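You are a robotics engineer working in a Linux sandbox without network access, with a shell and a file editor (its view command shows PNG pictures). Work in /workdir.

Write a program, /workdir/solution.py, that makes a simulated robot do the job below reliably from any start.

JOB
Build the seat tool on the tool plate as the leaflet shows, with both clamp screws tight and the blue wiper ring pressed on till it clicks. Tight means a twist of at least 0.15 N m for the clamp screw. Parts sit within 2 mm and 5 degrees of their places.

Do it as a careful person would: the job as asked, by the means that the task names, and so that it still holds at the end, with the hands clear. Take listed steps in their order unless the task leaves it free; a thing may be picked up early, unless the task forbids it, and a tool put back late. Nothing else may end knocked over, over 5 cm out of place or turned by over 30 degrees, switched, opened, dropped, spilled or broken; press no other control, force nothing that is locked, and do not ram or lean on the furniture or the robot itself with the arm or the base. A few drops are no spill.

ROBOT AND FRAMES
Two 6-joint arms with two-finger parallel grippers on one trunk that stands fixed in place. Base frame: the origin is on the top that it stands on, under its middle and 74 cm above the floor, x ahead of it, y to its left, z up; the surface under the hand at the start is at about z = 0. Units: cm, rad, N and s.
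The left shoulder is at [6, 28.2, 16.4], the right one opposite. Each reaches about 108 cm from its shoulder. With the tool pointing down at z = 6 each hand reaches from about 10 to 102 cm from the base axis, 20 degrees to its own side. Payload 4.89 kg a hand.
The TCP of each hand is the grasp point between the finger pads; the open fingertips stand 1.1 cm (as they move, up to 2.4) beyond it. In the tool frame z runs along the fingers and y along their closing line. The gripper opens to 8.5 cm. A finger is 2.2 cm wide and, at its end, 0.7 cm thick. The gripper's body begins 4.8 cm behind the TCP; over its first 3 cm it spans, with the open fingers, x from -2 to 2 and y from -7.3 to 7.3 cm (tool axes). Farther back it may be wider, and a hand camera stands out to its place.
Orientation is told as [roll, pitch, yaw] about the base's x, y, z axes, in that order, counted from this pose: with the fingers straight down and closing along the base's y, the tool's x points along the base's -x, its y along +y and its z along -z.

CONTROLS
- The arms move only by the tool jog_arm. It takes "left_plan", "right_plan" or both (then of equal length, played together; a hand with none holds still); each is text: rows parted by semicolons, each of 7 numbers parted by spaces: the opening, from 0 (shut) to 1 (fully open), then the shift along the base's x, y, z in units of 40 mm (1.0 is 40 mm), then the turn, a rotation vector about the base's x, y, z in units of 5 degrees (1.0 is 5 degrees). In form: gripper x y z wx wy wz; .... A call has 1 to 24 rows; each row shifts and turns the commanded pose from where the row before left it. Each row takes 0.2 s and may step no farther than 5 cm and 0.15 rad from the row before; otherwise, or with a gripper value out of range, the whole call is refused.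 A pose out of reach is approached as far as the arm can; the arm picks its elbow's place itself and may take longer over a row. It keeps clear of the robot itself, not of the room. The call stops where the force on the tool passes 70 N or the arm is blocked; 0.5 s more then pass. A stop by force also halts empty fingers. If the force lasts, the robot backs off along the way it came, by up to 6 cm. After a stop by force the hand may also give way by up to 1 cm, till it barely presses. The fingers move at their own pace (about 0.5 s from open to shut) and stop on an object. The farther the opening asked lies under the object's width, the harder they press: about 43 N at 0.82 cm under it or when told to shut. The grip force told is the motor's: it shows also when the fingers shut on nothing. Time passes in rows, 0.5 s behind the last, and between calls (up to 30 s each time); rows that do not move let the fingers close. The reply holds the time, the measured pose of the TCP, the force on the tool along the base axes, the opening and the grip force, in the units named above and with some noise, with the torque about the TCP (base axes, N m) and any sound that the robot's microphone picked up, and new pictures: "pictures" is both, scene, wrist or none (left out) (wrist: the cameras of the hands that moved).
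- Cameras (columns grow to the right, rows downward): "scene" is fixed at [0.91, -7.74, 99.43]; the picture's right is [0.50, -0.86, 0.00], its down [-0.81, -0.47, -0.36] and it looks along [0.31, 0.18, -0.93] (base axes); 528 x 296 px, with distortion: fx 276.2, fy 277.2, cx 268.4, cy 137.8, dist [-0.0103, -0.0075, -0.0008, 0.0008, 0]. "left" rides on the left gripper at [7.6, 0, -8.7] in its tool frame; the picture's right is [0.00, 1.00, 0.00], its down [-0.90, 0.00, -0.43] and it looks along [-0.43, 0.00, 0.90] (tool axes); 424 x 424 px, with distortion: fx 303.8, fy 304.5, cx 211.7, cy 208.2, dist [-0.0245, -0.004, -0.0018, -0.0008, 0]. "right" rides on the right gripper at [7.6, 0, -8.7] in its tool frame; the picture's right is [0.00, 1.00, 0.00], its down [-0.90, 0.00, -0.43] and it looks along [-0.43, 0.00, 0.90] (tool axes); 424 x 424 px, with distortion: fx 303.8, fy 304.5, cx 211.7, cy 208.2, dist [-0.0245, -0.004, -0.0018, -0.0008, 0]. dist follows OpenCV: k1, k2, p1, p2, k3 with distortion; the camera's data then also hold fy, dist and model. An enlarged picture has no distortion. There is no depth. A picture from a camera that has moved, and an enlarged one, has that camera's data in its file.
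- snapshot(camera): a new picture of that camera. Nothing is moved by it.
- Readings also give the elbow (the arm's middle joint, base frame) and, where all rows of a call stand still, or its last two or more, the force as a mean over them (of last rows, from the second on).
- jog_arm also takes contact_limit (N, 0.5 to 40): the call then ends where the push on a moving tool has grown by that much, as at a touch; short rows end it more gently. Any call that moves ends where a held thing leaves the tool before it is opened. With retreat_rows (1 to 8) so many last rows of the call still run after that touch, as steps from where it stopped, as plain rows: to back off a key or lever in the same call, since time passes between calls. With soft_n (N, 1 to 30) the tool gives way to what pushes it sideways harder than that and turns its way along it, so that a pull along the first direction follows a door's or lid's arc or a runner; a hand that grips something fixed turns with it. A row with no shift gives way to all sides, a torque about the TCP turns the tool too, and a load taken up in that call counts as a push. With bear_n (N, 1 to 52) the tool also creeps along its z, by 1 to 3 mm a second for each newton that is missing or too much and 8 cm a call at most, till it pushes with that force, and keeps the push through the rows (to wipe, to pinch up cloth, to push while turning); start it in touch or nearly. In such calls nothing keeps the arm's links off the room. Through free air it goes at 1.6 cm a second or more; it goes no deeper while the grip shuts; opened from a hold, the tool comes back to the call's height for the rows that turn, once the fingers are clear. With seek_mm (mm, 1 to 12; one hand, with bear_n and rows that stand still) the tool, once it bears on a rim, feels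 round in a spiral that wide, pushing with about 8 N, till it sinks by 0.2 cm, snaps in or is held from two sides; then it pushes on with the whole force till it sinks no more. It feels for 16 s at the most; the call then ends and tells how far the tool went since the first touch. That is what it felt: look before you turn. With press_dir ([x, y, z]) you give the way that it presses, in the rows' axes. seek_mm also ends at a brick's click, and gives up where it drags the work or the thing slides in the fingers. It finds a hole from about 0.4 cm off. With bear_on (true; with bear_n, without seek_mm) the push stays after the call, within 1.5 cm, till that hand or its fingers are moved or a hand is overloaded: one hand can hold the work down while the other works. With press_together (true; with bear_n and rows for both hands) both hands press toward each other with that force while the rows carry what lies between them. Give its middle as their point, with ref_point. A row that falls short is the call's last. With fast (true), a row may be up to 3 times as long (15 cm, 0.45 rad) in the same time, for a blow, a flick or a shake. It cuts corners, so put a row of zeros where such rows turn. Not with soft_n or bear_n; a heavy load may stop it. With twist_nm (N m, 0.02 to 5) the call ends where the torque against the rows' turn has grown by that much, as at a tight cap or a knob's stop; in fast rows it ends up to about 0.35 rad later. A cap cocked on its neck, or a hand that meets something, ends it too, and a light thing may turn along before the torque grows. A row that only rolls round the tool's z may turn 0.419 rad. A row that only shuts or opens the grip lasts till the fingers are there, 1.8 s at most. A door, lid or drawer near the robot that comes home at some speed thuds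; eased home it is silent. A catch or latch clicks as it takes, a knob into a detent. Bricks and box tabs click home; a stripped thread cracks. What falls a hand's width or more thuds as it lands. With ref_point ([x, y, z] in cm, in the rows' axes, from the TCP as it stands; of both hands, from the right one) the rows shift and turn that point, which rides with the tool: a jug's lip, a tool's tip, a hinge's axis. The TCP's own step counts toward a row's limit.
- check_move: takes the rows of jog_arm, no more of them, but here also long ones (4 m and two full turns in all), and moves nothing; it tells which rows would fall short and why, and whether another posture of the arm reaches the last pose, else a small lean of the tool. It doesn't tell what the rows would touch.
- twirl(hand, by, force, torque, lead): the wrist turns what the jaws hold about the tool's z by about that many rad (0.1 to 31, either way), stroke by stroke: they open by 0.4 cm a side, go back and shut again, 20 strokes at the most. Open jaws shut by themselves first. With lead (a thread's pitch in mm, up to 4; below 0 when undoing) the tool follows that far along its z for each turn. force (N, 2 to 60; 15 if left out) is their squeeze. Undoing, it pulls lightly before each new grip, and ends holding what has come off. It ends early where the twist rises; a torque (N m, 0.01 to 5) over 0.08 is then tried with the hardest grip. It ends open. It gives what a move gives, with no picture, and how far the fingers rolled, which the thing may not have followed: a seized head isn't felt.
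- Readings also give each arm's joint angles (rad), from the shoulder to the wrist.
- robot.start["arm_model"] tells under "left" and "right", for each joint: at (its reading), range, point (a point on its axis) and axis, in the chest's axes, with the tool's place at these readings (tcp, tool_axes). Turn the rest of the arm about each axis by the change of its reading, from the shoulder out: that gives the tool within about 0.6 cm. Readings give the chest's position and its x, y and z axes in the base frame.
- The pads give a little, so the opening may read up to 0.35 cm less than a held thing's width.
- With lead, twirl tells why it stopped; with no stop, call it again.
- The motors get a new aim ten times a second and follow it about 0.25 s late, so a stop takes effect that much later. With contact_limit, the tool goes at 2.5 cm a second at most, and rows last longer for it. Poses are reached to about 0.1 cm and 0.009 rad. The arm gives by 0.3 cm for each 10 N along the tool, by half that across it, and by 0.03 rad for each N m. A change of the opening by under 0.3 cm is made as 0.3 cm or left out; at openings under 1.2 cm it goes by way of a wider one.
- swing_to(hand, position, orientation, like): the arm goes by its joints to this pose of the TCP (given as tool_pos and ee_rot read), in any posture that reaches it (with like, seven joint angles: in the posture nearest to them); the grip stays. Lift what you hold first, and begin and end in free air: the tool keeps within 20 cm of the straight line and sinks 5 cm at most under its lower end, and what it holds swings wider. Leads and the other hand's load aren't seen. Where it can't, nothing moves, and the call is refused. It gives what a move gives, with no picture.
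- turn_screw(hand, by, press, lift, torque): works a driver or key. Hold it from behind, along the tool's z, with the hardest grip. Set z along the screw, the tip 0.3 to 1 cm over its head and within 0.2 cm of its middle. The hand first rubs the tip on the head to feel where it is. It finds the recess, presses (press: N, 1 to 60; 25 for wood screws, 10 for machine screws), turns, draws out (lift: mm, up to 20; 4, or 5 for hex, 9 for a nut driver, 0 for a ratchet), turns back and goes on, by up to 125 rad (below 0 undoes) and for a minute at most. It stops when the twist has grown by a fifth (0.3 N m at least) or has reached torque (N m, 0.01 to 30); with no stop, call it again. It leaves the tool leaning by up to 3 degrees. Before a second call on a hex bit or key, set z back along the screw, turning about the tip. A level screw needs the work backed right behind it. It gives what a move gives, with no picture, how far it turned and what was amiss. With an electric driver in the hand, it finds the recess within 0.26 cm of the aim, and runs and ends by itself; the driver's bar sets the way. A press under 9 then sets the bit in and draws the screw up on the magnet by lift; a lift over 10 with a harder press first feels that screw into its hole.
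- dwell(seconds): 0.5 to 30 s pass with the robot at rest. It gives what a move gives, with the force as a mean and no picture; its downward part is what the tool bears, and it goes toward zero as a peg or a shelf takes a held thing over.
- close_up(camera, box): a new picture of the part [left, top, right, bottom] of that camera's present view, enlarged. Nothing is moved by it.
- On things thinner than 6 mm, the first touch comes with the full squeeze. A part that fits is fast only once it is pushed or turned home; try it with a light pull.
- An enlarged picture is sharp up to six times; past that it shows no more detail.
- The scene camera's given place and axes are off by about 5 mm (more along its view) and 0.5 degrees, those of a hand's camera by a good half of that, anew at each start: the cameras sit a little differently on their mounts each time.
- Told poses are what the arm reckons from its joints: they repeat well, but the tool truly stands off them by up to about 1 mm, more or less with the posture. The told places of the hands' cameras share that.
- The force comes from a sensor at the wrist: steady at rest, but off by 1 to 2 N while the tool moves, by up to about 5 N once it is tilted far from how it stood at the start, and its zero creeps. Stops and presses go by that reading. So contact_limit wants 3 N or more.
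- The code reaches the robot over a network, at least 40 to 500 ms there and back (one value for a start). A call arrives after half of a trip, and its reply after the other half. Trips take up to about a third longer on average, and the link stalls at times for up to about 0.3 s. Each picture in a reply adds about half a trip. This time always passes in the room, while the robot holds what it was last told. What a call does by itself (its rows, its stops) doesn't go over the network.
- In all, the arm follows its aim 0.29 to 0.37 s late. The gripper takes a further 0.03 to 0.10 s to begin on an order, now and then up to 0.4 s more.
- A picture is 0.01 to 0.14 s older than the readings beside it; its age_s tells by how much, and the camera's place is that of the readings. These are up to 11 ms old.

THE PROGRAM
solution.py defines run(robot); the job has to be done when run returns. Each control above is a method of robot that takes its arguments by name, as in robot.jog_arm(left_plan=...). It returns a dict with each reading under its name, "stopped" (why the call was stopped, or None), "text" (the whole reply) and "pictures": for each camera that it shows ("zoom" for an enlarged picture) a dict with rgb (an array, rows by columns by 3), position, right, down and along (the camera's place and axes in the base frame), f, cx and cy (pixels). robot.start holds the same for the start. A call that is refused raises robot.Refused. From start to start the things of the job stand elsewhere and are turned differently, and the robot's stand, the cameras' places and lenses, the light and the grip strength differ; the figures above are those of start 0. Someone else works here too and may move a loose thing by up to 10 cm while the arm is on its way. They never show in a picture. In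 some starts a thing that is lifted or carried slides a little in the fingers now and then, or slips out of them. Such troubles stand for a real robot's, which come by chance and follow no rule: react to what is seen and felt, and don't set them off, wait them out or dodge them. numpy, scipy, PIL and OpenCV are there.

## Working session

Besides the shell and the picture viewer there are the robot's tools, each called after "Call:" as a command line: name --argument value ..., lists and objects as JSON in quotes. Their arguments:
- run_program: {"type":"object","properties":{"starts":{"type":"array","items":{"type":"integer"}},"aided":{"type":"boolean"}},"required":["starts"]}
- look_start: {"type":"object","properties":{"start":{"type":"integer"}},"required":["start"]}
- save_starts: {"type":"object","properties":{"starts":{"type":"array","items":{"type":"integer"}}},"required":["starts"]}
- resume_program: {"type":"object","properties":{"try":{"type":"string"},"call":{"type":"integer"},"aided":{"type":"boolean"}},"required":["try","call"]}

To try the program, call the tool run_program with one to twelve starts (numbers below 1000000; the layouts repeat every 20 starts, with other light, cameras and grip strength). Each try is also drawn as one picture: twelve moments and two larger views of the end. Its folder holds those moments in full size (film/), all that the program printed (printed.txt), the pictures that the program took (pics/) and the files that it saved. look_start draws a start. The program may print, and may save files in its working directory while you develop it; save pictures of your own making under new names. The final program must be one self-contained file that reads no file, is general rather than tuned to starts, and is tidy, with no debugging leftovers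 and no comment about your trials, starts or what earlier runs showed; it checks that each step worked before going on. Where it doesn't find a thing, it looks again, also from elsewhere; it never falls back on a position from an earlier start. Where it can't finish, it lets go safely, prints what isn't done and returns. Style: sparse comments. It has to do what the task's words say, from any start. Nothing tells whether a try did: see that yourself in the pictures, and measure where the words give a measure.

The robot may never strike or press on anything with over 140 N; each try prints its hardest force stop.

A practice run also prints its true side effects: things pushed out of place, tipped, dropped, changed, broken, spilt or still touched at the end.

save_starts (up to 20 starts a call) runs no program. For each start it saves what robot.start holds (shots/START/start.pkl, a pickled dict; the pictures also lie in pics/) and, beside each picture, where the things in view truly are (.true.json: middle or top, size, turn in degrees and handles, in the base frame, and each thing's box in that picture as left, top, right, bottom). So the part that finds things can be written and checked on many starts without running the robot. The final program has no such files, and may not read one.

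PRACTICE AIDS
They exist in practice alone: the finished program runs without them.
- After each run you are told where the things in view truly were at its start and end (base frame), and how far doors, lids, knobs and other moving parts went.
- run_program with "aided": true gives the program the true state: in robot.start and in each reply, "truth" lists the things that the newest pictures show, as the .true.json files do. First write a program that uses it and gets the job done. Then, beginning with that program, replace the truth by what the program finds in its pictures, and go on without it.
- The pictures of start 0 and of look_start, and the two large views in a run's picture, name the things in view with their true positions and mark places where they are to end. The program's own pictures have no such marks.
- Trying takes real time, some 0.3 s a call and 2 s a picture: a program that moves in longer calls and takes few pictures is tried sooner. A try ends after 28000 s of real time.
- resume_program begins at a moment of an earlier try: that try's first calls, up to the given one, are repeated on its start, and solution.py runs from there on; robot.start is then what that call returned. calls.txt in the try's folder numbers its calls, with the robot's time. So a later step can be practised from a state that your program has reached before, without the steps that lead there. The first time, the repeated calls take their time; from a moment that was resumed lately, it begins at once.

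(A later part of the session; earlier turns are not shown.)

```bash
cd /workdir; cat dev/vision.py
```

```text
"""Builds the seat tool: bush, clamp, two screws, wiper ring, mandrel, pilot pin, setting ring.

Lengths are in cm. Things are found by fitting their edges in the hand cameras' pictures.
"""
import math

import cv2
import numpy as np
from scipy.ndimage import maximum_filter
from scipy.optimize import least_squares
from scipy.spatial.transform import Rotation

UP = np.array([0.0, 0.0, 1.0])


def unit(v):
    return v / (np.linalg.norm(v, axis=-1, keepdims=True) + 1e-12)


def turn(rotvec):
    return Rotation.from_rotvec(np.asarray(rotvec, float)).as_matrix()


def rotvec(matrix):
    return Rotation.from_matrix(matrix).as_rotvec()


def wrap(angle, period=2 * math.pi):
    return (angle + period / 2) % period - period / 2


def righting(axis, goal=UP):
    """The shortest turn that brings axis onto goal."""
    across = np.cross(axis, goal)
    return turn(unit(across) * math.atan2(np.linalg.norm(across), axis @ goal))


class Pose:
    def __init__(self, p=(0, 0, 0), R=None, yaw=0.0):
        self.p = np.array(p, float)
        self.R = turn(UP * yaw) if R is None else R

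    def __call__(self, points):
        return np.asarray(points, float) @ self.R.T + self.p

    def __matmul__(self, other):
        return Pose(self(other.p), self.R @ other.R)

    def inverse(self):
        return Pose(-self.R.T @ self.p, self.R.T)

    def shifted(self, step):
        return Pose(self.p + step, self.R)

    @property
    def yaw(self):
        return math.atan2(self.R[1, 0] - self.R[0, 1], self.R[0, 0] + self.R[1, 1])

    @property
    def axis(self):
        return self.R[:, 2]

    @property
    def tilt(self):
        return math.acos(np.clip(self.R[2, 2], -1, 1))


# ---------------------------------------------------------------- shapes

def circle(r, z, x=0.0, y=0.0, spacing=0.16):
    n = int(np.clip(2 * math.pi * r / spacing, 16, 56))
    a = (np.arange(n) + 0.5) * 2 * math.pi / n
    out = np.stack([np.cos(a), np.sin(a), 0 * a], 1)
    return r * out + [x, y, z], np.cross(UP, out)


def line(a, b, spacing=0.16):
    a, b = np.array(a, float), np.array(b, float)
    n = max(2, round(np.linalg.norm(b - a) / spacing))
    return a + (np.arange(n)[:, None] + 0.5) / n * (b - a), np.tile(unit(b - a), (n, 1))


def hull(discs):
    """The outline of a band drawn round discs (x, y, r)."""
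    points = np.concatenate([circle(r, 0, x, y, 0.02)[0][:, :2] for x, y, r in discs])
    return cv2.convexHull(points.astype(np.float32))[:, 0].astype(float)


def rounded(half_x, half_y, r):
    return hull([(i * (half_x - r), j * (half_y - r), r) for i in (-1, 1) for j in (-1, 1)])


def loop(outline, z, spacing):
    closed = np.vstack([outline, outline[:1]])
    run = np.r_[0, np.cumsum(np.linalg.norm(np.diff(closed, axis=0), axis=1))]
    s = np.arange(0, run[-1], spacing)

    def at(s):
        return np.stack([np.interp(s % run[-1], run, closed[:, k]) for k in (0, 1)] + [0 * s + z], 1)
    return at(s), unit(at(s + 0.05) - at(s - 0.05))


def joined(curves):
    return np.concatenate([c[0] for c in curves]), np.concatenate([c[1] for c in curves])


class Shape:
    """A body with its foot at the origin: its edges, and the room that it fills."""
    period = 0.0
    RAY = np.r_[np.arange(0.06, 0.7, 0.05), np.arange(0.7, 9, 0.15)]
    CELL = 0.02

    def hides(self, points, eye):
        ray = points[:, None] + self.RAY[:, None] * unit(eye - points)[:, None]
        return self.fills(ray).any(1)

    def edges(self, eye, most):
        points, tangents = self.curves(eye)
        if len(points) > most:
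            some = np.linspace(0, len(points) - 1, most).astype(int)
            points, tangents = points[some], tangents[some]
        seen = ~self.hides(points, eye)
        return points[seen], tangents[seen]

    def corners(self):
        return np.concatenate([self.curves(np.array(eye, float))[0] for eye in ((99, 0, 9), (0, 99, 9))])

    def paint(self, polygon, origin):
        cells = np.round((np.array(polygon) - origin) / self.CELL).astype(np.int32)
        grid = np.zeros(cells.max(0)[::-1] + 4, np.uint8)
        cv2.fillPoly(grid, [cells], 1)
        self.grid, self.origin = cv2.erode(grid, np.ones((3, 3), np.uint8)) > 0, origin

    def painted(self, a, b):
        rows, cols = self.grid.shape
        return self.grid[np.clip(np.rint((b - self.origin[1]) / self.CELL).astype(int), 0, rows - 1),
                         np.clip(np.rint((a - self.origin[0]) / self.CELL).astype(int), 0, cols - 1)]


class Lathe(Shape):
    """A turned part, from its section (r, z), which runs up the outside and down the bore."""

    def __init__(self, section, plain=()):
        self.section = np.array(section, float)
        self.radius, self.height = self.section.max(0)
        self.paint([(r if r else -0.06, z) for r, z in section], np.array([-0.1, -0.1]))
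        self.rims = joined([circle(r, z) for i, (r, z) in enumerate(section) if r and i not in plain])

    def fills(self, points):
        return self.painted(np.hypot(points[..., 0], points[..., 1]), points[..., 2])

    def curves(self, eye):
        found = [self.rims]
        heading, away = math.atan2(eye[1], eye[0]), math.hypot(eye[0], eye[1])
        for (r0, z0), (r1, z1) in zip(self.section, self.section[1:]):
            if z1 - z0 > 0.4:
                cosine = (r0 + (r1 - r0) * (eye[2] - z0) / (z1 - z0)) / (away + 1e-9)
                if abs(cosine) < 0.8:
                    for a in (heading - math.acos(cosine), heading + math.acos(cosine)):
                        c, s = math.cos(a), math.sin(a)
                        found.append(line([r0 * c, r0 * s, z0], [r1 * c, r1 * s, z1], 0.1))
        return joined(found)


class Slab(Shape):
    """A flat part, from its outline, its holes (x, y, r, chamfer) and its thickness."""
    period = math.pi

    def __init__(self, outline, holes, height, spacing, underside=True):
        self.height, self.holes = height, holes
        self.radius = np.linalg.norm(outline, axis=1).max()
        self.paint(outline, outline.min(0) - 0.1)
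        found = [loop(outline, height, spacing)]
        if underside:
            found.append(loop(outline, 0.0, 2 * spacing))
        for x, y, r, chamfer in holes:
            found.append(circle(r, height - chamfer, x, y, spacing))
            if chamfer > 0.07:
                found.append(circle(r + chamfer, height, x, y, spacing))
        self.rims = joined(found)

    def fills(self, points):
        x, y, z = np.moveaxis(points, -1, 0)
        inside = self.painted(x, y) & (z > 0.02) & (z < self.height - 0.02)
        for hx, hy, r, chamfer in self.holes:
            inside &= np.hypot(x - hx, y - hy) > r + 0.02 + np.maximum(0, z - self.height + chamfer)
        return inside

    def curves(self, eye):
        return self.rims


class Bar(Shape):
    """A box with rounded edges, which shows only by its silhouette."""
    period = math.pi

    def __init__(self, half, r):
        self.core, self.r = np.array(half) - r, r
        self.radius, self.height = half[0], 2 * half[2]
        self.middle = UP * half[2]

    def fills(self, points):
        return np.linalg.norm(np.maximum(abs(points - self.middle) - self.core, 0), axis=-1) < self.r - 0.03

    def curves(self, eye):
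        sight = unit(self.middle - eye)
        across = righting(UP, sight)
        corners = self.middle + self.core * (2 * np.array(list(np.ndindex(2, 2, 2))) - 1)
        points = np.concatenate([corner + circle(self.r, 0, spacing=0.05)[0] @ righting(UP, unit(corner - eye)).T
                                 for corner in corners])
        local = (points - eye) @ across
        rim = points[cv2.convexHull((local[:, :2] / local[:, 2:]).astype(np.float32), returnPoints=False)[:, 0]]
        return joined([line(a, b) if np.linalg.norm(b - a) > 0.3 else (a[None], unit(b - c)[None])
                       for c, a, b in zip(np.roll(rim, 1, 0), rim, np.roll(rim, -1, 0))])


class Group(Shape):
    """Shapes at fixed poses to each other; those in screens only hide the others."""

    def __init__(self, members, screens=(), period=2 * math.pi):
        self.members, self.screens, self.period = list(members), list(screens), period
        self.radius = max(np.linalg.norm(pose.p[:2]) + shape.radius for shape, pose in members)
        self.height = max(pose.p[2] + shape.height for shape, pose in members)

    def fills(self, points):
        flat, filled = points.reshape(-1, 3), np.zeros(points.shape[:-1], bool)
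        squares = np.einsum("ij,ij->i", flat, flat)
        for shape, pose in self.members + self.screens:
            middle = pose([0, 0, shape.height / 2])
            near = np.flatnonzero(squares - flat @ (2 * middle) < shape.radius ** 2 + shape.height ** 2 / 4 - middle @ middle)
            filled.flat[near] |= shape.fills((flat[near] - pose.p) @ pose.R)
        return filled

    def curves(self, eye):
        found = []
        for shape, pose in self.members:
            points, tangents = shape.curves(pose.inverse()(eye))
            found.append((pose(points), tangents @ pose.R.T))
        return joined(found)


class Stretched(Shape):
    def __init__(self, shape, scale):
        self.shape, self.scale = shape, np.array(scale, float)
        self.radius, self.height = shape.radius * self.scale[:2].max(), shape.height

    def fills(self, points):
        return self.shape.fills(points / self.scale)

    def curves(self, eye):
        points, tangents = self.shape.curves(eye / self.scale)
        return points * self.scale, unit(tangents * self.scale)


SCREW_X = 3.87
PLATE = Slab(rounded(8.0, 5.2, 0.55),
             [(0, 0, 2.03, 0.1)] + [(i * SCREW_X, 0, 0.42, 0.05) for i in (-1, 1)]
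             + [(i * 6.6, j * 3.8, 0.45, 0.05) for i in (-1, 1) for j in (-1, 1)], 2.8, 0.3, underside=False)
CLAMP = Slab(hull([(0, 0, 2.85), (-SCREW_X, 0, 1.17), (SCREW_X, 0, 1.17)]),
             [(0, 0, 2.02, 0.08)] + [(i * SCREW_X, 0, 0.44, 0.04) for i in (-1, 1)], 1.0, 0.18)
BUSH = Lathe([(1.41, 0), (1.9, 0), (2.0, 0.1), (2.0, 2.0), (2.4, 2.0), (2.4, 2.5), (2.0, 2.5), (2.0, 4.3),
              (1.89, 4.41), (1.75, 4.41), (1.75, 4.9), (1.66, 5.0), (1.51, 5.0), (1.41, 4.9)], plain=(0, 1, 3, 9))
SCREW = Lathe([(0, 0), (0.33, 0), (0.4, 0.07), (0.4, 2.2), (0.65, 2.2), (0.65, 2.96), (0.61, 3.0),
               (0.34, 3.0), (0.32, 2.55), (0, 2.55)], plain=(1, 3, 6, 8))
WIPER = Lathe([(1.76, 0), (2.2, 0), (2.2, 0.85), (2.05, 1.0), (1.53, 1.0), (1.43, 0.9), (1.43, 0.6), (1.76, 0.6)],
              plain=(0, 6, 7))
MANDREL = Lathe([(0, 0), (1.28, 0), (1.39, 0.11), (1.39, 6.0), (1.8, 6.0), (1.8, 7.0), (1.3, 7.0), (1.3, 7.7),
                 (1.2, 7.8), (0.8, 7.8), (0.71, 7.71), (0.71, 5.8), (0, 5.8)], plain=(1, 3, 11))
PIN = Lathe([(0, 0), (0.6, 0), (0.7, 0.1), (0.7, 3.43), (0.55, 3.6), (0.35, 3.6), (0.35, 5.5), (0.18, 6.2), (0, 6.2)],
            plain=(1, 5, 6))
RING = Lathe([(1.31, 0), (1.7, 0), (1.7, 0.75), (1.65, 0.8), (1.4, 0.8), (1.31, 0.71)], plain=(3,))
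HANDLE = Bar((4.15, 0.8, 0.9), 0.42)
SHAFT = Lathe([(0, 0), (0.31, 0), (0.31, 9.6), (0, 9.6)], plain=(2,))
KEY = Group([(HANDLE, Pose([0, 0, 9.6])), (SHAFT, Pose())], period=math.pi)
TRAY = Group([(Slab(rounded(9.5, 7.5, 0.9), [], 0.0, 0.3, underside=False), Pose([0, 0, 1.1]))])


def sleeve(inner, outer, height):
    return Lathe([(inner, 0), (outer, 0), (outer, height), (inner, height)], plain=(0,))


# ---------------------------------------------------------------- pictures

class View:
    """A picture without distortion; mount is the camera's true pose in its told frame."""

    def __init__(self, picture, mount):
        axes = np.array([picture["right"], picture["down"], picture["along"]], float).T
        self.told = Pose(picture["position"], Rotation.from_matrix(axes).as_matrix())
        self.camera = self.told @ mount
        self.f, self.centre = picture["f"], np.array([picture["cx"], picture["cy"]])
        self.rgb = picture["rgb"]
        self.size = np.array(self.rgb.shape[1::-1])
        toned = 255 * (self.rgb.astype(np.float32) / 255) ** 0.7
        self.image = cv2.GaussianBlur(toned, (0, 0), 0.9)
        gx, gy = (cv2.Sobel(self.image, -1, *order) / 8 for order in ((1, 0), (0, 1)))
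        self.field = np.stack([(gx * gx - gy * gy).sum(2), (2 * gx * gy).sum(2)], -1)
        power = np.linalg.norm(self.field, axis=2, keepdims=True)
        self.faint = 1.5 + 1.5 * math.sqrt(np.percentile(power, 35))
        self.field /= power + self.faint ** 2
        self.free = np.zeros(self.rgb.shape[:2], np.uint8)
        self.free[4:-4, 4:-4] = 1

    def cover(self, points):
        """Leaves out the part of the picture that a body with these corners hides."""
        rim = cv2.convexHull(np.clip(self.project(points), -9999, 9999).astype(np.int32))
        cv2.fillConvexPoly(self.free, rim, 0)
        self.field *= self.free[..., None]

    def project(self, points, camera=None):
        camera = camera or self.camera
        local = (points - camera.p) @ camera.R
        return local[..., :2] / np.maximum(local[..., 2:], 0.1) * self.f + self.centre

    def scale(self, point):
        return self.f / ((point - self.camera.p) @ self.camera.axis)

    def shows(self, pixels):
        at = np.clip(pixels, 0, self.size - 1).astype(int)
        return self.free[at[:, 1], at[:, 0]] > 0

    def outline(self, shape, pose, most=1200):
        """The edge points of a shape that should show, their pixels and their normals there."""
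        points, tangents = shape.edges(pose.inverse()(self.camera.p), most)
        pixels = self.project(pose(points))
        along = unit(self.project(pose(points + 0.01 * tangents)) - pixels)
        return points, pixels, along[:, ::-1] * [1, -1]

    def nearest_edges(self, pixels, normals, reach):
        steps = np.arange(-reach - 1, reach + 1.01, 0.5)
        at = (pixels[:, None] + steps[:, None] * normals[:, None]).astype(np.float32)
        colours = cv2.remap(self.image, at[..., 0], at[..., 1], cv2.INTER_LINEAR, borderMode=cv2.BORDER_REPLICATE)
        slope = np.linalg.norm(colours[:, 2:] - colours[:, :-2], axis=2)
        before, here, after, steps = slope[:, :-2], slope[:, 1:-1], slope[:, 2:], steps[2:-2]
        peaks = np.sqrt(here) * (here >= before) * (here >= after) * np.exp(-0.7 * (steps / reach) ** 2)
        best = np.arange(len(pixels)), peaks.argmax(1)
        bend = np.minimum(before[best] - 2 * here[best] + after[best], -1e-6)
        offset = steps[best[1]] + 0.25 * np.clip((before[best] - after[best]) / bend, -1, 1)
        weight = (peaks[best] > 0) * here[best] ** 2 / (here[best] ** 2 + self.faint ** 2)
        return offset, weight * self.shows(pixels)

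    def match(self, shape, pose):
        """The share of a shape's edges that the picture bears out."""
        _, pixels, normals = self.outline(shape, pose)
        shown = self.shows(pixels)
        if shown.sum() < 12:
            return 0.0
        offset, weight = self.nearest_edges(pixels, normals, 3)
        at = np.clip(np.rint(pixels + offset[:, None] * normals).astype(int), 0, self.size - 1)
        agree = (unit(self.field[at[:, 1], at[:, 0]]) * doubled(normals)).sum(1)
        slack = max(1.0, 0.03 * self.scale(pose.p))
        good = weight * np.clip(2.5 * agree - 1.4, 0, 1) * np.exp(-0.5 * (offset / slack) ** 2)
        return good.sum() / max(shown.sum(), 0.5 * len(shown))


def doubled(normals):
    return np.stack([normals[:, 0] ** 2 - normals[:, 1] ** 2, 2 * normals[:, 0] * normals[:, 1]], 1)


def fit(views, shape, pose, spread, reach=4.0):
    """Moves a shape onto the edges in the views; spread is the doubt of x, y, z and of the turns about them."""
    spread = np.array(spread, float) + 1e-6
    start, pivot = pose, pose([0, 0, 0.8 * shape.height])

    def posed(x):
        R = turn(x[3:])
        return Pose(pivot + x[:3] + R @ (start.p - pivot), R @ start.R)

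    x = np.zeros(6)
    for width in (reach, reach, 0.6 * reach + 0.8, 0.3 * reach + 1.4, 2.0, 2.0):
        pairs = []
        for view in views:
            points, pixels, normals = view.outline(shape, posed(x))
            if len(points):
                offset, weight = view.nearest_edges(pixels, normals, width)
                pairs.append((view, points, pixels + offset[:, None] * normals, normals, weight))
        if not pairs:
            break

        def misses(x):
            pose = posed(x)
            return np.concatenate([((view.project(pose(points)) - goal) * normals).sum(1)
                                   for view, points, goal, normals, _ in pairs])
        weights = np.concatenate([pair[4] for pair in pairs])
        for _ in range(3):
            miss = misses(x)
            slopes = np.stack([(misses(x + 1e-4 * e) - miss) / 1e-4 for e in np.eye(6)], 1)
            w = 0.3 * weights / (1 + (miss / (0.3 * width)) ** 2)
            x = x - np.linalg.solve(slopes.T @ (slopes * w[:, None]) + np.diag(spread ** -2),
                                    slopes.T @ (w * miss) + x / spread ** 2)
    return posed(x)


def scan(view, shape, poses, reach, axes=((1, 0, 0), (0, 1, 0)), keep=6, grain=2.5):
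    """The likeliest of the poses, each shifted by up to reach along two axes."""
    axes = np.array(axes, float)
    step = grain / view.scale(poses[0].p)
    field = cv2.GaussianBlur(view.field, (0, 0), 0.5 * grain)
    lens = view.camera.R @ np.array([[view.f, 0, 0], [0, view.f, 0], [*view.centre, 1]])
    tiles = math.ceil(reach / max(2.5, 0.7 * shape.radius))
    side = math.ceil(2 * reach / tiles / step)
    offsets = (np.arange(tiles * side) + 0.5) * step - tiles * side * step / 2
    shifts = offsets[:, None, None] * axes[0] + offsets[None, :, None] * axes[1]
    scores = np.zeros((len(poses),) + shifts.shape[:2])
    for k, pose in enumerate(poses):
        for i, j in np.ndindex(tiles, tiles):
            tile = np.s_[i * side:(i + 1) * side, j * side:(j + 1) * side]
            points, _, normals = view.outline(shape, pose.shifted(shifts[tile].mean((0, 1))), 250)
            if len(points) < 12:
                continue
            here = ((pose(points) - view.camera.p) @ lens).astype(np.float32)
            moved = (shifts[tile].reshape(-1, 3) @ lens).astype(np.float32)
            u, v, depth = (moved[:, c, None] + here[:, c] for c in range(3))
            seen = cv2.remap(field, u / depth, v / depth, cv2.INTER_LINEAR)
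            scores[k][tile] = (seen.reshape(len(moved), -1) @ doubled(normals).astype(np.float32).ravel()
                               / len(points)).reshape(side, side)
    peaks = np.argwhere(scores == maximum_filter(scores, 3))
    peaks = sorted(peaks, key=lambda peak: -scores[tuple(peak)])[:keep]
    return [poses[k].shifted(shifts[i, j]) for k, i, j in peaks]


def best(findings):
    return max(findings, key=lambda finding: finding[0])


def best_fit(view, shape, guesses, spread, reach=4.0):
    fits = [fit([view], shape, guess, spread, reach) for guess in guesses]
    return best((view.match(shape, pose), pose) for pose in fits)


def locate(view, shape, near, reach, swing=0.0, spread=None, grain=2.5, keep=6):
    """The match and pose of a shape that stands within reach of near, turned by up to swing."""
    step = 1.5 * grain / view.scale(near.p) / shape.radius
    swing = min(swing, shape.period / 2)
    yaws = np.linspace(-swing, swing, 2 * math.ceil(swing / step) + 1)
    poses = [Pose(near.p, turn(UP * yaw) @ near.R) for yaw in yaws]
    spread = spread or [0.3, 0.3, 0.03, 0, 0, 0.1 * bool(shape.period)]
    return best_fit(view, shape, scan(view, shape, poses, reach, keep=keep, grain=grain), spread, 1.6 * grain)
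```

```bash
cd /workdir; cat dev/motion.py
```

```text
# ---------------------------------------------------------------- arms

class Trouble(Exception):
    """A step that did not work."""


OPEN = 8.5
STILL = [(np.zeros(3), np.zeros(3))]


def fingertip(gap):
    """How far the fingertips stand beyond the TCP at this opening."""
    return 1.1 + math.sqrt(5.75 ** 2 - (3.7 - (OPEN - gap) / 2) ** 2) - 4.4


def aimed(yaw, pitch=0.0):
    return Rotation.from_euler("yz", [pitch, yaw]).as_matrix()


def finger_boxes(gap):
    """Pads, links and knuckles as boxes (low corner, high corner) in the hand's frame."""
    y, z = gap / 2, -fingertip(gap)
    boxes = np.array([[(-1.1, y, z), (1.1, y + 0.75, z + 3.8)],
                      [(-1.0, y + 0.7, z + 1.5), (1.0, y + 1.8, z + 4.0)],
                      [(-1.5, y + 0.7, z + 4.0), (1.5, y + 2.6, 4.8)]])
    return np.concatenate([boxes, np.sort(boxes * [1, -1, 1], axis=1)])


def hand_boxes(gap):
    """The fingers, their outer links, the palm, the wrist and the camera."""
    y = np.linspace(gap / 2 + 3.05, 6.8, 4)
    links = [[(-1.4, -max(y[i:i + 2]), 4 + 2 * i), (1.4, max(y[i:i + 2]), 6 + 2 * i)] for i in range(3)]
    return np.concatenate([finger_boxes(gap), links, [[(-2, -gap / 2 - 1.5, 4.8), (2, gap / 2 + 1.5, 8)],
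                                                      [(-4, -4.5, 7.8), (4, 4.5, 30)],
                                                      [(-10.5, -2.5, 6.5), (0, 2.5, 12)]]])


def box_corners(box):
    return np.array([[box[i, 0], box[j, 1], box[k, 2]] for i, j, k in np.ndindex(2, 2, 2)])


def room(hand, boxes, points):
    """The least distance from the points to the boxes, which ride with the hand."""
    local = hand.inverse()(points)[:, None]
    return np.linalg.norm(np.maximum(np.maximum(boxes[:, 0] - local, local - boxes[:, 1]), 0), axis=2).min()


class Arm:
    """One arm. Its pose is unturned with the fingers down, closing along y, the camera towards -x."""

    def __init__(self, robot, side):
        self.robot, self.side = robot, side
        self.sign = 1 if side == "left" else -1
        self.base = np.array(robot.start["arm_model"][side]["point"][0][:2])
        self.reply, self.opening, self.sounds = robot.start, OPEN, []
        self.lens = robot.start["pictures"][side]
        self.mount = Pose()
        self.rig = self.pose.inverse() @ View(self.lens, self.mount).told
        self.load, self.grip = None, None

    def reading(self, name):
        return self.reply[f"{self.side}_{name}"]

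    @property
    def pose(self):
        return Pose(self.reading("tool_pos"), Rotation.from_euler("xyz", self.reading("ee_rot")).as_matrix())

    @property
    def gap(self):
        return self.reading("finger_gap")

    @property
    def force(self):
        return np.array(self.reading("wrist_force"))

    def facing(self, point):
        """The yaw at which the wrist is in the middle of its range, with the hand over point."""
        out = np.asarray(point)[:2] - self.base
        return math.atan2(out[1], out[0]) + self.sign * math.asin(min(1.0, 13.3 / np.linalg.norm(out)))

    def plan(self, rows):
        return {f"{self.side}_plan": ";".join(
            " ".join(f"{v:.5f}" for v in (self.opening / OPEN, *shift / 4, *np.degrees(spin) / 5))
            for shift, spin in rows)}

    def between(self, start, goal, step, spin):
        """Poses from start to goal that turn the way that the wrist has room for."""
        yaws = [self.facing(pose.p) + wrap(pose.yaw - self.facing(pose.p)) for pose in (start, goal)]
        first, last = (turn(-UP * pose.yaw) @ pose.R for pose in (start, goal))
        lean = rotvec(last @ first.T)
        angle = abs(yaws[1] - yaws[0]) + np.linalg.norm(lean)
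        n = max(1, math.ceil(np.linalg.norm(goal.p - start.p) / step), math.ceil(angle / spin))
        return [Pose(start.p + t * (goal.p - start.p),
                     turn(UP * (yaws[0] + t * (yaws[1] - yaws[0]))) @ turn(t * lean) @ first)
                for t in np.linspace(0, 1, n + 1)]

    def rows(self, goals, step, spin=0.14):
        legs = [self.between(a, b, step, spin) for a, b in zip([self.pose] + goals, goals)]
        return [(b.p - a.p, rotvec(b.R @ a.R.T)) for leg in legs for a, b in zip(leg, leg[1:])]

    def jog(self, rows, **options):
        """Plays the rows and tells whether all of them ran."""
        for first in range(0, len(rows), 24):
            self.reply = self.robot.jog_arm(**self.plan(rows[first:first + 24]), **options)
            self.sounds += [line for line in self.reply["text"].split("\n") if line.startswith("heard")]
            if self.reply["stopped"] or "out of reach" in self.reply["text"]:
                return False
        return True

    def grip_gave(self):
        """Whether the last call ended only because the squeeze fell off."""
        if "left the tool" not in (self.reply["stopped"] or ""):
            return False
        self.jog(STILL)
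        self.check_load()
        return True

    def check_load(self):
        if self.load and not self.load.held_at(self.gap, self.reading("grasp_force")):
            lost, self.load = self.load, None
            raise Trouble(f"the {lost.name} is not in the fingers")

    def way(self, goal, height):
        """Up to height, across, and down to goal."""
        over = [pose.shifted(UP * max(0.0, height - pose.p[2])) for pose in (self.pose, goal)]
        return [pose for pose, end in zip(over, (self.pose, goal)) if pose.p[2] > end.p[2]] + [goal]

    def move(self, goal, height=0.0, step=3.0):
        for _ in range(4):
            if self.jog(self.rows(self.way(goal, height), step) + STILL):
                return self.check_load()
            if not self.grip_gave():
                break
        raise Trouble(f"the {self.side} arm could not move as planned")

    def settle(self, goal, point=(0, 0, 0), within=0.035):
        """Brings the hand to goal as nearly as the joints allow, judged at a point that rides with it."""
        for _ in range(5):
            off = goal(point) - self.pose(point)
            if np.linalg.norm(off * [1, 1, 0.4]) < within and abs(wrap(goal.yaw - self.pose.yaw)) < 0.006:
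                break
            self.move(goal)

    def feel(self, goal, limit, step=0.5):
        """Moves gently towards goal and tells whether it got there without a touch."""
        for _ in range(4):
            if self.jog(self.rows([goal], step), contact_limit=limit):
                return True
            if not self.grip_gave():
                break
        return False

    def can(self, rows):
        return len(rows) <= 24 and "every row is in reach" in self.robot.check_move(**self.plan(rows))["text"]

    def reaches(self, *goals):
        return self.can(self.rows(list(goals), 15.0, 0.8))

    def fingers(self, opening):
        self.opening = min(OPEN, opening)
        self.jog(STILL * 2)

    def look(self, point, half, past_load=True):
        """An enlarged picture of what lies within half of point."""
        hand = self.pose
        local = (hand @ self.rig @ self.mount).inverse()(point)
        size = self.lens["rgb"].shape[0]
        side = int(np.clip(2 * half * self.lens["f"] / local[2], size / 6, size))
        middle = local[:2] / local[2] * self.lens["f"] + [self.lens["cx"], self.lens["cy"]]
        left, top = (int(np.clip(v - side / 2, 0, size - side)) for v in middle)
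        reply = self.robot.close_up(camera=self.side, box=[left, top, left + side, top + side])
        view = View(reply["pictures"]["zoom"], self.mount)
        for box in finger_boxes(self.gap - 0.1):
            view.cover(hand(box_corners(box)))
        if self.load and past_load:
            view.cover((hand @ self.grip)(self.load.shape.corners()))
        return view

    def rise(self, height=40.0):
        self.move(self.pose.shifted(UP * max(0.0, height - self.pose.p[2])))

    def stand_by(self):
        if self.pose.p[2] > 50:
            self.move(Pose([30, self.sign * 22, 60], yaw=-0.3 * self.sign))
        self.rise(22)
        self.move(Pose([36, self.sign * 25, 40], yaw=-0.5 * self.sign))

    def park(self):
        """Folds the arm up high, its shoulder turned away from the trays."""
        self.move(Pose([30, self.sign * 22, 60], yaw=-0.3 * self.sign))
        self.move(Pose([17, self.sign * 17, 66], aimed(-0.3 * self.sign, 0.2)))


def over(point, yaw, height, ahead):
    """The hand's pose at a height, that far ahead of point; at 7.6 the camera is right over it."""
    R = aimed(yaw)
    return Pose(np.r_[point[:2], height] + ahead * R[:, 0], R)


def calibrate(sightings):
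    """The camera's mount and the plate's pose, from the plate as seen from several sides."""
    marks = np.array([[x, y, PLATE.height] for x in (-7, 0, 7) for y in (-4.5, 4.5)])
    seen = [view.project(pose(marks)) for view, pose in sightings]
    first = sightings[0][1]

    def solved(x):
        return Pose(x[:3], turn(x[3:6])), Pose(x[6:9], yaw=x[9])

    def misses(x):
        mount, plate = solved(x)
        off = [(view.project(plate(marks), view.told @ mount) - pixels).ravel() / view.scale(plate.p)
               for (view, _), pixels in zip(sightings, seen)]
        return np.concatenate([np.concatenate(off) / 0.03, x[:3] / 0.4, x[3:6] / 0.008, x[8:9] / 0.04])
    result = least_squares(misses, np.r_[np.zeros(6), first.p[:2], 0, first.yaw], x_scale="jac")
    return (*solved(result.x), 0.03 * abs(result.fun[:-7]).max())
```

```bash
cd /workdir; cat dev/job.py
```

```text
# ---------------------------------------------------------------- things

class Thing:
    """Something in the room; its place is told in the frame of what it stands on."""

    def __init__(self, name, shape, place, base=None):
        self.name, self.shape, self.place, self.base = name, shape, place, base
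        self.known = base is not None

    @property
    def pose(self):
        return self.base.pose @ self.place if self.base else self.place

    def put(self, pose, base=None):
        self.place, self.base, self.known = base.pose.inverse() @ pose if base else pose, base, True


class Part(Thing):
    """It is held by its width with the fingertips at tips over its foot. Its foot ends at seat on the plate,
    and may first meet something at mouth over that."""

    def __init__(self, name, shape, tray, home, width, tips, seat, mouth, push):
        super().__init__(name, shape, Pose(home), tray)
        self.tray, self.home, self.seat = tray, self.place, Pose(seat)
        self.width, self.tips, self.mouth, self.push = width, tips, mouth, push
        self.soft = shape is WIPER
        self.done = False

    def held_at(self, gap, force):
        return force > 0.5 if self.soft else force > 10 and abs(gap - self.width) < 0.3

    def held_shape(self, gap):
        return Stretched(self.shape, [1, gap / self.width, 1]) if self.soft else self.shape


LEAD = 0.125 / (2 * math.pi)
SEATED = 2.14
TWIST = 0.22
SHORT = 1.25
SQUASHED = 3.15
FLAT = [0.3, 0.3, 0, 0, 0, 0.03]


def roll(angle, step=0.41):
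    n = max(1, math.ceil(abs(angle) / step))
    return [(np.zeros(3), UP * angle / n)] * n


class Job:
    def __init__(self, robot):
        self.left, self.right = Arm(robot, "left"), Arm(robot, "right")
        self.arm = None
        self.plate = Thing("tool plate", PLATE, Pose([26, 0, 0]))
        dark, light = Thing("bush tray", TRAY, Pose([26, 21, 0])), Thing("mandrel tray", TRAY, Pose([26, -21, 0]))
        self.bush = Part("guide bush", BUSH, dark, (5.2, 3.6, 0.5), 4.0, 2.7, (0, 0, 0.8), 2.0, 12)
        self.clamp = Part("oval clamp", CLAMP, dark, (-2.8, -3.4, 1.3), 5.7, -0.35, (0, 0, 3.3), 2.5, 12)
        self.screws = [Part("clamp screw", SCREW, dark, (5.2, y, 0.5), 1.25, 2.22, (x, 0, 2.77), 1.55, 6)
                       for x, y in ((SCREW_X, -1.2), (-SCREW_X, -4.8))]
        self.wiper = Part("wiper ring", WIPER, light, (-4, -3.4, 0.5), 4.28, 0.1, (0, 0, 5.18), 0.62, 3)
        self.mandrel = Part("seat mandrel", MANDREL, light, (-4, 3.4, 0.5), 3.52, 5.9, (0, 0, 0.6), 5.6, 12)
        self.pin = Part("pilot pin", PIN, light, (4, 3.4, 0.5), 0.7, 3.7, (0, 0, 6.4), 2.0, 6)
        self.ring = Part("setting ring", RING, light, (4, -3.4, 1.2), 3.32, 0.15, (0, 0, 7.58), 5.05, 8)
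        self.parts = [self.bush, self.clamp, *self.screws, self.wiper, self.mandrel, self.pin, self.ring]
        holders = [(dark, -4.4, 4.0, 0.45, 0.8, 4.2), (dark, 5.2, -1.2, 0.53, 0.8, 1.63),
                   (dark, 5.2, -4.8, 0.53, 0.8, 1.63), (dark, -2.8, -3.4, 0, 1.78, 1.5),
                   (light, -4, 3.4, 1.53, 1.8, 1.4), (light, 4, 3.4, 0.84, 1.1, 1.4),
                   (light, 4, -3.4, 0, 1.13, 1.1), (light, -4, -3.4, 0, 1.34, 1.0)]
        self.things = [self.plate, dark, light, *self.parts, Thing("hex key", KEY, Pose([-4.4, 4.0, 0.5]), dark)]
        self.things += [Thing("holder", sleeve(*size), Pose([x, y, 0.5]), tray) for tray, x, y, *size in holders]
        self.tight = False

    def standing(self, but=None):
        return [thing for thing in self.things if thing.known and (thing.base or thing).known and thing is not but]

    def obstacles(self, but=None):
        return np.concatenate([thing.pose(thing.shape.corners()) for thing in self.standing(but)] + [[[0, 0, 0]]])

    def laden(self, base):
        """The shape of a tray or the plate with what stands on it."""
        on_it = [thing for thing in self.things if thing.base is base]
        return Group([(base.shape, Pose())] + [(thing.shape, thing.place) for thing in on_it],
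                     period=math.pi if base is self.plate else 2 * math.pi)

    def among(self, part, pose):
        """The shape of a part at pose, as far as its neighbours leave it in sight."""
        near = [thing for thing in self.standing(part)
                if np.linalg.norm((thing.pose.p - pose.p)[:2]) < thing.shape.radius + part.shape.radius + 4]
        return Group([(part.shape, Pose())], [(thing.shape, pose.inverse() @ thing.pose) for thing in near],
                     part.shape.period)

    # ------------------------------------------------------------ getting about

    def boxes(self):
        arm = self.arm
        boxes = hand_boxes(arm.opening if arm.load is None else arm.gap)
        if arm.load:
            corners = arm.grip(arm.load.shape.corners())
            boxes = np.concatenate([boxes, [[corners.min(0), corners.max(0)]]])
        return boxes

    def travel(self, goal):
        """Goes to goal by way of a height at which nothing is in the way."""
        arm, points, boxes = self.arm, self.obstacles(), self.boxes()
        height = min(arm.pose.p[2], goal.p[2])
        while height < 30:
            ends = [pose.shifted(UP * max(0.0, height - pose.p[2])) for pose in (arm.pose, goal)]
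            if all(room(pose, boxes, points) > 1.2 for pose in arm.between(*ends, 1.5, 0.2)):
                break
            height += 1.0
        arm.move(goal, height)

    def first_in_reach(self, poses):
        for pose in poses:
            if self.arm.reaches(*self.arm.way(pose, 20)):
                return pose
        raise Trouble(f"the {self.arm.side} arm cannot reach the place")

    def yaws(self, first=None):
        first = -1.5 * self.arm.sign if first is None else first
        return first + self.arm.sign * 0.35 * np.array([0, -1, 1, -2, 2, 3, 4, -3, 5, -4, 6, 7])

    def hover(self, point, height, ahead, yaw=None):
        self.travel(self.first_in_reach(over(point, yaw, height, ahead) for yaw in self.yaws(yaw)))

    # ------------------------------------------------------------ looking

    def search(self, base, reach):
        """Finds a tray or the plate anywhere within reach of where it is thought to be."""
        arm, shape = self.arm, self.laden(base)
        for yaw, ahead in ((1.5, -4), (0.6, -4), (2.4, -4), (1.0, 4)):
            self.hover(base.pose.p, 36, ahead, -yaw * arm.sign)
            view = arm.look(base.pose.p, 0.8 * reach + shape.radius)
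            match, pose = locate(view, shape, base.pose, reach, math.pi, [0.5, 0.5, 0.2, 0, 0, 0.1], 3.5, 8)
            if match > 0.4:
                return base.put(Pose(pose.p * [1, 1, 0], pose.R))
        raise Trouble(f"the {base.name} is not to be seen")

    def take_over(self, arm):
        """Parks the other arm, and learns from the plate how this arm's camera sits."""
        other = self.left if arm is self.right else self.right
        other.stand_by()
        if arm.pose.p[2] < 50:
            arm.stand_by()
        other.park()
        arm.stand_by()
        self.arm = arm
        for _ in range(3):
            self.search(self.plate, 15)
            if self.learn_mount():
                return
        raise Trouble("the views of the plate do not agree")

    def learn_mount(self):
        arm, middle, sightings = self.arm, self.plate.pose([0, 0, PLATE.height]), []
        shape = self.among(self.plate, self.plate.pose)
        for swing, pitch, offset in ((1.1, 0, (0, 0, 18)), (0, 0, (4, 4, 24)), (0, 0.4, (4, 0, 16)),
                                     (-1.1, 0, (0, 0, 18))):
            yaws = self.yaws(arm.facing(middle) - swing * arm.sign)
            self.travel(self.first_in_reach(Pose(middle + aimed(yaw) @ offset, aimed(yaw, pitch)) for yaw in yaws))
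            view = arm.look(middle, 9.5)
            match, pose = best(locate(view, shape, self.plate.pose.shifted(UP * z), 1.5, 0.06,
                                      [0.5, 0.5, 0.5, 0.01, 0.01, 0.05], keep=3) for z in (-0.7, 0, 0.7))
            if match < 0.5:
                return False
            sightings.append((view, fit([view], shape, pose, [1, 1, 1, 0.05, 0.05, 0.05])))
        mount, pose, error = calibrate(sightings)
        if error < 0.12:
            arm.mount = mount
            self.plate.put(pose)
        return error < 0.12

    def sight(self, part, near, reach, spread=None):
        """The match and pose of a part within reach of near, from where the hand is."""
        shape = part.shape
        view = self.arm.look(near([0, 0, shape.height / 2]), max(shape.radius, shape.height / 2) + 0.7 * reach + 0.3)
        return locate(view, self.among(part, near), near, reach, 0.1 * reach, spread)

    def check_plate(self, point, height, yaw=None):
        """Looks down on a point of the plate, and finds the plate anew if it has been moved."""
        for _ in range(3):
            self.hover(self.plate.pose(point), height, 6, yaw)
            view = self.arm.look(self.plate.pose(point), 7)
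            match, pose = locate(view, self.laden(self.plate), self.plate.pose, 0.8, 0.04, FLAT)
            if match > 0.45:
                return self.plate.put(pose)
            self.search(self.plate, 13)
        raise Trouble("the plate is not to be seen")

    def check_grip(self):
        """Measures how the part sits in the fingers, where it may have slid."""
        arm, hand = self.arm, self.arm.pose
        shape, near = arm.load.held_shape(arm.gap), hand @ arm.grip
        view = arm.look(near([0, 0, shape.height / 2]), max(shape.radius, shape.height / 2) + 1.0, past_load=False)
        spin, (ahead, across, up) = 0.04 * bool(shape.period), hand.R.T
        firm = best_fit(view, shape, scan(view, shape, [near], 0.16, (ahead, across), 3), [0.1, 0.1, 0.03, 0.01, 0.01, spin])
        poses = [near.shifted(across * y) for y in np.arange(-0.12, 0.13, 0.04)]
        slid = best_fit(view, shape, scan(view, shape, poses, 1.2, (ahead, up), 8), [0.3, 0.3, 0.3, 0.06, 0.06, spin])
        match, pose = slid if slid[0] > firm[0] + 0.06 else firm
        if match < 0.3:
            raise Trouble(f"the {arm.load.name} is not to be seen in the fingers")
        arm.grip = hand.inverse() @ pose

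    # ------------------------------------------------------------ taking

    def find(self, part):
        """Brings the camera over a part and measures where it stands."""
        for attempt in range(3):
            if attempt or not part.tray.known:
                self.search(part.tray, 13)
            home = part.tray.pose @ part.home
            self.hover(home.p, 17, 3, -self.arm.sign * (1.5, 1.5, 0.6)[attempt])
            match, pose = self.sight(part, home, 1.2)
            if match > 0.5:
                return part.put(pose, part.tray)
        raise Trouble(f"the {part.name} is not to be seen")

    def grasp_pose(self, part, R):
        lean = 1.1 * math.sqrt(max(0.0, 1 - R[2, 2] ** 2))
        return Pose(part.pose([0, 0, part.tips + lean]) + R[:, 2] * fingertip(part.width), R)

    def choose_grasp(self, part):
        """The hand's turn for a part that leaves most room to its neighbours."""
        if part is self.clamp:
            yaws = [part.pose.yaw + half + off for half in (0, math.pi) for off in (-0.3, 0, 0.3)]
        else:
            yaws = np.arange(0, 2 * math.pi, 0.2)
        boxes, points = hand_boxes(part.width + 0.9), self.obstacles(part)
        points = points[points[:, 2] > part.pose.p[2] + part.tips - 0.1]
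        points = np.concatenate([points[np.linalg.norm((points - part.pose.p)[:, :2], axis=1) > part.width / 2], [[0, 0, 0]]])
        options = []
        for yaw in yaws:
            for pitch in (0, -0.3, 0.3) if part is self.clamp else (0,):
                pose = self.grasp_pose(part, aimed(yaw, pitch))
                free = min(room(pose.shifted(UP * z), boxes, points) for z in (0, 2, 4))
                options.append((0.25 * abs(wrap(yaw + 1.5 * self.arm.sign)) + abs(pitch) - min(2 * free, 0.5 + free, 1.8), pose))
        return self.first_in_reach(pose for _, pose in sorted(options, key=lambda option: option[0])).R

    def take(self, part):
        arm = self.arm
        arm.fingers(OPEN)
        self.find(part)
        R = self.choose_grasp(part)
        arm.opening = part.width + 0.9
        self.travel(self.grasp_pose(part, R).shifted(UP * (part.shape.height - part.tips + 1.3)))
        match, pose = self.sight(part, part.pose, 0.5)
        if match < 0.35:
            raise Trouble(f"the {part.name} is no longer where it was")
        part.put(pose, part.base)
        goal = self.grasp_pose(part, R)
        if not arm.feel(goal, 8) and arm.pose.p[2] > goal.p[2] + 0.25:
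            raise Trouble(f"something is in the way of the {part.name}")
        arm.settle(goal)
        arm.fingers(SQUASHED if part.soft else 0)
        arm.load, arm.grip = part, arm.pose.inverse() @ part.pose
        arm.grip.p[1] = 0
        part.base, part.known = None, False
        if part.shape.period == 0:
            arm.grip.R = righting(UP, arm.grip.axis)
        arm.check_load()
        if part.soft:
            # The ring gives as it leaves its boss, and the fingers need time to follow.
            arm.move(goal.shifted(UP * 1.3), step=0.1)
        if not arm.feel(goal.shifted(UP * 2.5), 15):
            raise Trouble(f"the {part.name} does not come off its holder")
        arm.check_load()

    # ------------------------------------------------------------ fitting

    def hand_for(self, part, yaw, height):
        """The hand's pose that holds the part upright at a height over its seat, turned to yaw."""
        return Pose((self.plate.pose @ part.seat)([0, 0, height]), yaw=yaw) @ self.arm.grip.inverse()

    def seat_yaw(self, part):
        """The part's yaw on the plate, as a turn from the plate's own."""
        arm, plate = self.arm, self.plate.pose
        if part is self.clamp or part in self.screws:
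            facing = arm.facing(plate.p) - 0.3 * arm.sign
            yaws = sorted(plate.yaw + np.array([0, math.pi]), key=lambda yaw: abs(wrap(yaw - arm.grip.yaw - facing)))
        else:
            yaws = self.yaws()
        for yaw in yaws:
            if arm.reaches(*arm.way(self.hand_for(part, yaw, 0), 20)):
                return yaw - plate.yaw
        raise Trouble(f"the seat of the {part.name} is out of reach")

    def offer(self, part):
        """Carries the part to just over its seat, and tells its yaw there."""
        arm = self.arm
        above = self.hand_for(part, self.plate.pose.yaw + self.seat_yaw(part), part.mouth + 2.5)
        self.check_plate(part.seat.p, above.p[2], above.yaw)
        self.check_grip()
        yaw = self.plate.pose.yaw + self.seat_yaw(part)
        self.travel(self.hand_for(part, yaw, part.mouth + 1.3))
        self.check_grip()
        arm.settle(self.hand_for(part, yaw, part.mouth + 0.3), arm.grip.p)
        return yaw

    def short_by(self, part):
        return (self.arm.pose @ self.arm.grip).p[2] - (self.plate.pose @ part.seat).p[2]

    def insert(self, part):
        arm = self.arm
        for _ in range(3):
            yaw = self.offer(part)
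            arm.feel(self.hand_for(part, yaw, -0.4), part.push, 0.3)
            if self.short_by(part) > 0.4:
                arm.jog(STILL * 3, bear_n=part.push + 2, seek_mm=4, press_dir=[0, 0, -1])
                arm.feel(arm.pose.shifted(-UP * (self.short_by(part) + 0.4)), part.push, 0.3)
            if self.short_by(part) < 0.4:
                return self.release(part)
            arm.feel(arm.pose.shifted(UP * (part.mouth + 1.3 - self.short_by(part))), 20)
        raise Trouble(f"the {part.name} does not go in")

    def release(self, part, clear=0.9):
        arm = self.arm
        part.put(Pose((self.plate.pose @ part.seat).p, yaw=(arm.pose @ arm.grip).yaw), self.plate)
        arm.load = None
        arm.fingers(part.width + clear)
        arm.move(arm.pose.shifted(UP * (part.shape.height - part.tips + 1.3)))

    def seated(self, part):
        """Whether the camera sees the part at its seat."""
        seat = Pose((self.plate.pose @ part.seat).p, part.pose.R)
        self.arm.opening = OPEN
        self.hover(seat.p, max(11, seat.p[2] + part.shape.height + 4), 1, self.arm.pose.yaw)
        match, pose = self.sight(part, seat, 0.3, [0.04, 0.04, 0.3, 0.02, 0.02, 0.05 * bool(part.shape.period)])
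        return match > 0.4 and np.linalg.norm(pose.p - seat.p) < 0.18 and pose.tilt < 0.06

    def press_wiper(self):
        """Lets the squashed ring spring back over the bush's neck, and presses it home."""
        arm, part = self.arm, self.wiper
        yaw = self.offer(part)
        arm.feel(self.hand_for(part, yaw, part.mouth), part.push, 0.1)
        arm.sounds = []
        for opening in (3.7, 4.2):
            arm.fingers(opening)
        self.release(part)
        arm.fingers(2.8)
        goal = Pose(part.pose([0, 0, WIPER.height + fingertip(2.8)]), arm.pose.R)
        arm.settle(goal.shifted(UP * 0.9))
        arm.feel(goal.shifted(-UP * 1.4), 38, 0.1)
        arm.move(goal.shifted(UP * 1.5))
        if not any("snap" in sound or "click" in sound for sound in arm.sounds):
            raise Trouble("the wiper ring has not clicked")

    def install(self, part):
        self.take(part)
        if part.soft:
            self.press_wiper()
        else:
            self.insert(part)
        if not self.seated(part):
            raise Trouble(f"the {part.name} is not at its seat")
        part.done = True

    # ------------------------------------------------------------ screws

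    def measure_screws(self):
        """Looks at the screws from the side, and tells how high their feet stand."""
        arm, plate = self.arm, self.plate.pose
        arm.opening = OPEN
        side = arm.facing(plate.p) + wrap(plate.yaw + math.pi / 2 - arm.facing(plate.p), math.pi)
        self.hover(plate.p, 11, 2, side)
        match, pose = locate(arm.look(plate([0, 0, 4]), 7), self.laden(self.plate), plate, 0.5, 0.03, FLAT)
        if match < 0.4:
            raise Trouble("the plate is no longer where it was")
        self.plate.put(pose)
        for screw in self.screws:
            near = pose @ Pose(np.r_[screw.seat.p[:2], 2.45])
            guesses = [near.shifted(UP * z) for z in np.arange(-0.4, 0.41, 0.1)]
            match, seen = best_fit(arm.look(near([0, 0, 2.5]), 1.5), self.among(screw, near), guesses,
                                   [0.015, 0.015, 0.2, 0, 0, 0])
            if match < 0.35:
                raise Trouble("a clamp screw is not to be seen in its hole")
            screw.put(seen, self.plate)
        return np.array([screw.place.p[2] for screw in self.screws])

    def reach_screw(self, screw, span):
        """Sets the fingers round a screw's head, and tells how far they can turn it from there.

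        They come down, and make their short strokes, side-on to the bush, which they would else graze."""
        arm = self.arm
        arm.opening = 1.65
        point = screw.pose([0, 0, 2.45 + fingertip(1.25)])
        facing = arm.facing(point)
        side_on = wrap(self.plate.pose.yaw - facing, math.pi)
        side_ons = [side_on, side_on - math.copysign(math.pi, side_on)]
        strokes = [(s, slide * (2.7 - s / 2)) for s in (span, 0.75 * span) for slide in (0, 1, -1) if span > SHORT]
        for span, middle in strokes + [(SHORT, side_on) for side_on in side_ons]:
            side_on = min(side_ons, key=lambda side_on: abs(side_on - middle))
            goal, back = Pose(point, yaw=facing + side_on), middle + span / 2 - side_on
            if arm.can(arm.rows(arm.way(goal, 12), 15.0, 0.8) + roll(back, 0.7) + roll(-span, 0.7)):
                self.travel(goal.shifted(UP * 2))
                arm.settle(goal.shifted(UP * 1.0))
                if not arm.feel(goal, 6):
                    raise Trouble("the fingers do not go round a screw's head")
                arm.settle(goal)
                return point, back, span
        raise Trouble("a clamp screw is out of reach")

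    def turn_screw(self, screw, angle, span, step):
        """Turns a screw in by up to angle, and tells in which stroke its twist rose, if in any."""
        arm = self.arm
        point, back, span = self.reach_screw(screw, min(span, angle))
        lowest, strokes = point[2] + SEATED - screw.place.p[2], math.ceil(angle / span)
        for stroke in range(1, strokes + 1):
            arm.jog(roll(back) + [(point - arm.pose.p, np.zeros(3))] + STILL)
            back, arm.opening = angle / strokes, 0
            arm.jog(STILL + roll(-back, step) + STILL, twist_nm=TWIST)
            stopped = arm.reply["stopped"]
            arm.fingers(1.65)
            if stopped:
                break
            point[2] = max(lowest, point[2] - LEAD * back)
        arm.move(arm.pose.shifted(UP * 2), step=1.0)
        return stroke if "torque grew" in (stopped or "") else math.inf

    def tighten(self):
        """Runs both screws down evenly, since one alone would cock the clamp, and then tightens them in turn."""
        heights = self.measure_screws()
        for _ in range(3):
            for screw, height in zip(self.screws, heights):
                if height > SEATED + 0.08:
                    self.turn_screw(screw, (height - SEATED - 0.03) / LEAD, 5.4, 0.41)
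            heights = self.measure_screws()
            if heights.max() < SEATED + 0.12:
                break
        else:
            raise Trouble("the clamp screws do not run down")
        order = [self.screws[i] for i in np.argsort(-heights)]
        for lap in range(5):
            strokes = [self.turn_screw(screw, 8 * SHORT, SHORT, 0.1) for screw in order]
            if lap and max(strokes) <= 2:
                break
        else:
            raise Trouble("the clamp screws do not come tight")
        if abs(self.measure_screws() - SEATED).max() > 0.15:
            raise Trouble("the clamp screws are not evenly down")
        self.tight = True

    # ------------------------------------------------------------ the whole

    def persist(self, step, *what):
        for tries_left in range(5, -1, -1):
            try:
                return step(*what)
            except Trouble:
                if not tries_left or self.arm.load:
                    raise
                self.arm.rise(15)

    def build(self):
        self.left.rise()
        self.right.rise()
        self.take_over(self.right)
        for part in self.parts[:4]:
            self.persist(self.install, part)
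        self.persist(self.tighten)
        self.take_over(self.left)
        for part in self.parts[4:]:
            self.persist(self.install, part)
        self.arm.rise(25)


def run(robot):
    job = Job(robot)
    try:
        job.build()
    except Trouble as trouble:
        print("Not done:", trouble)
```

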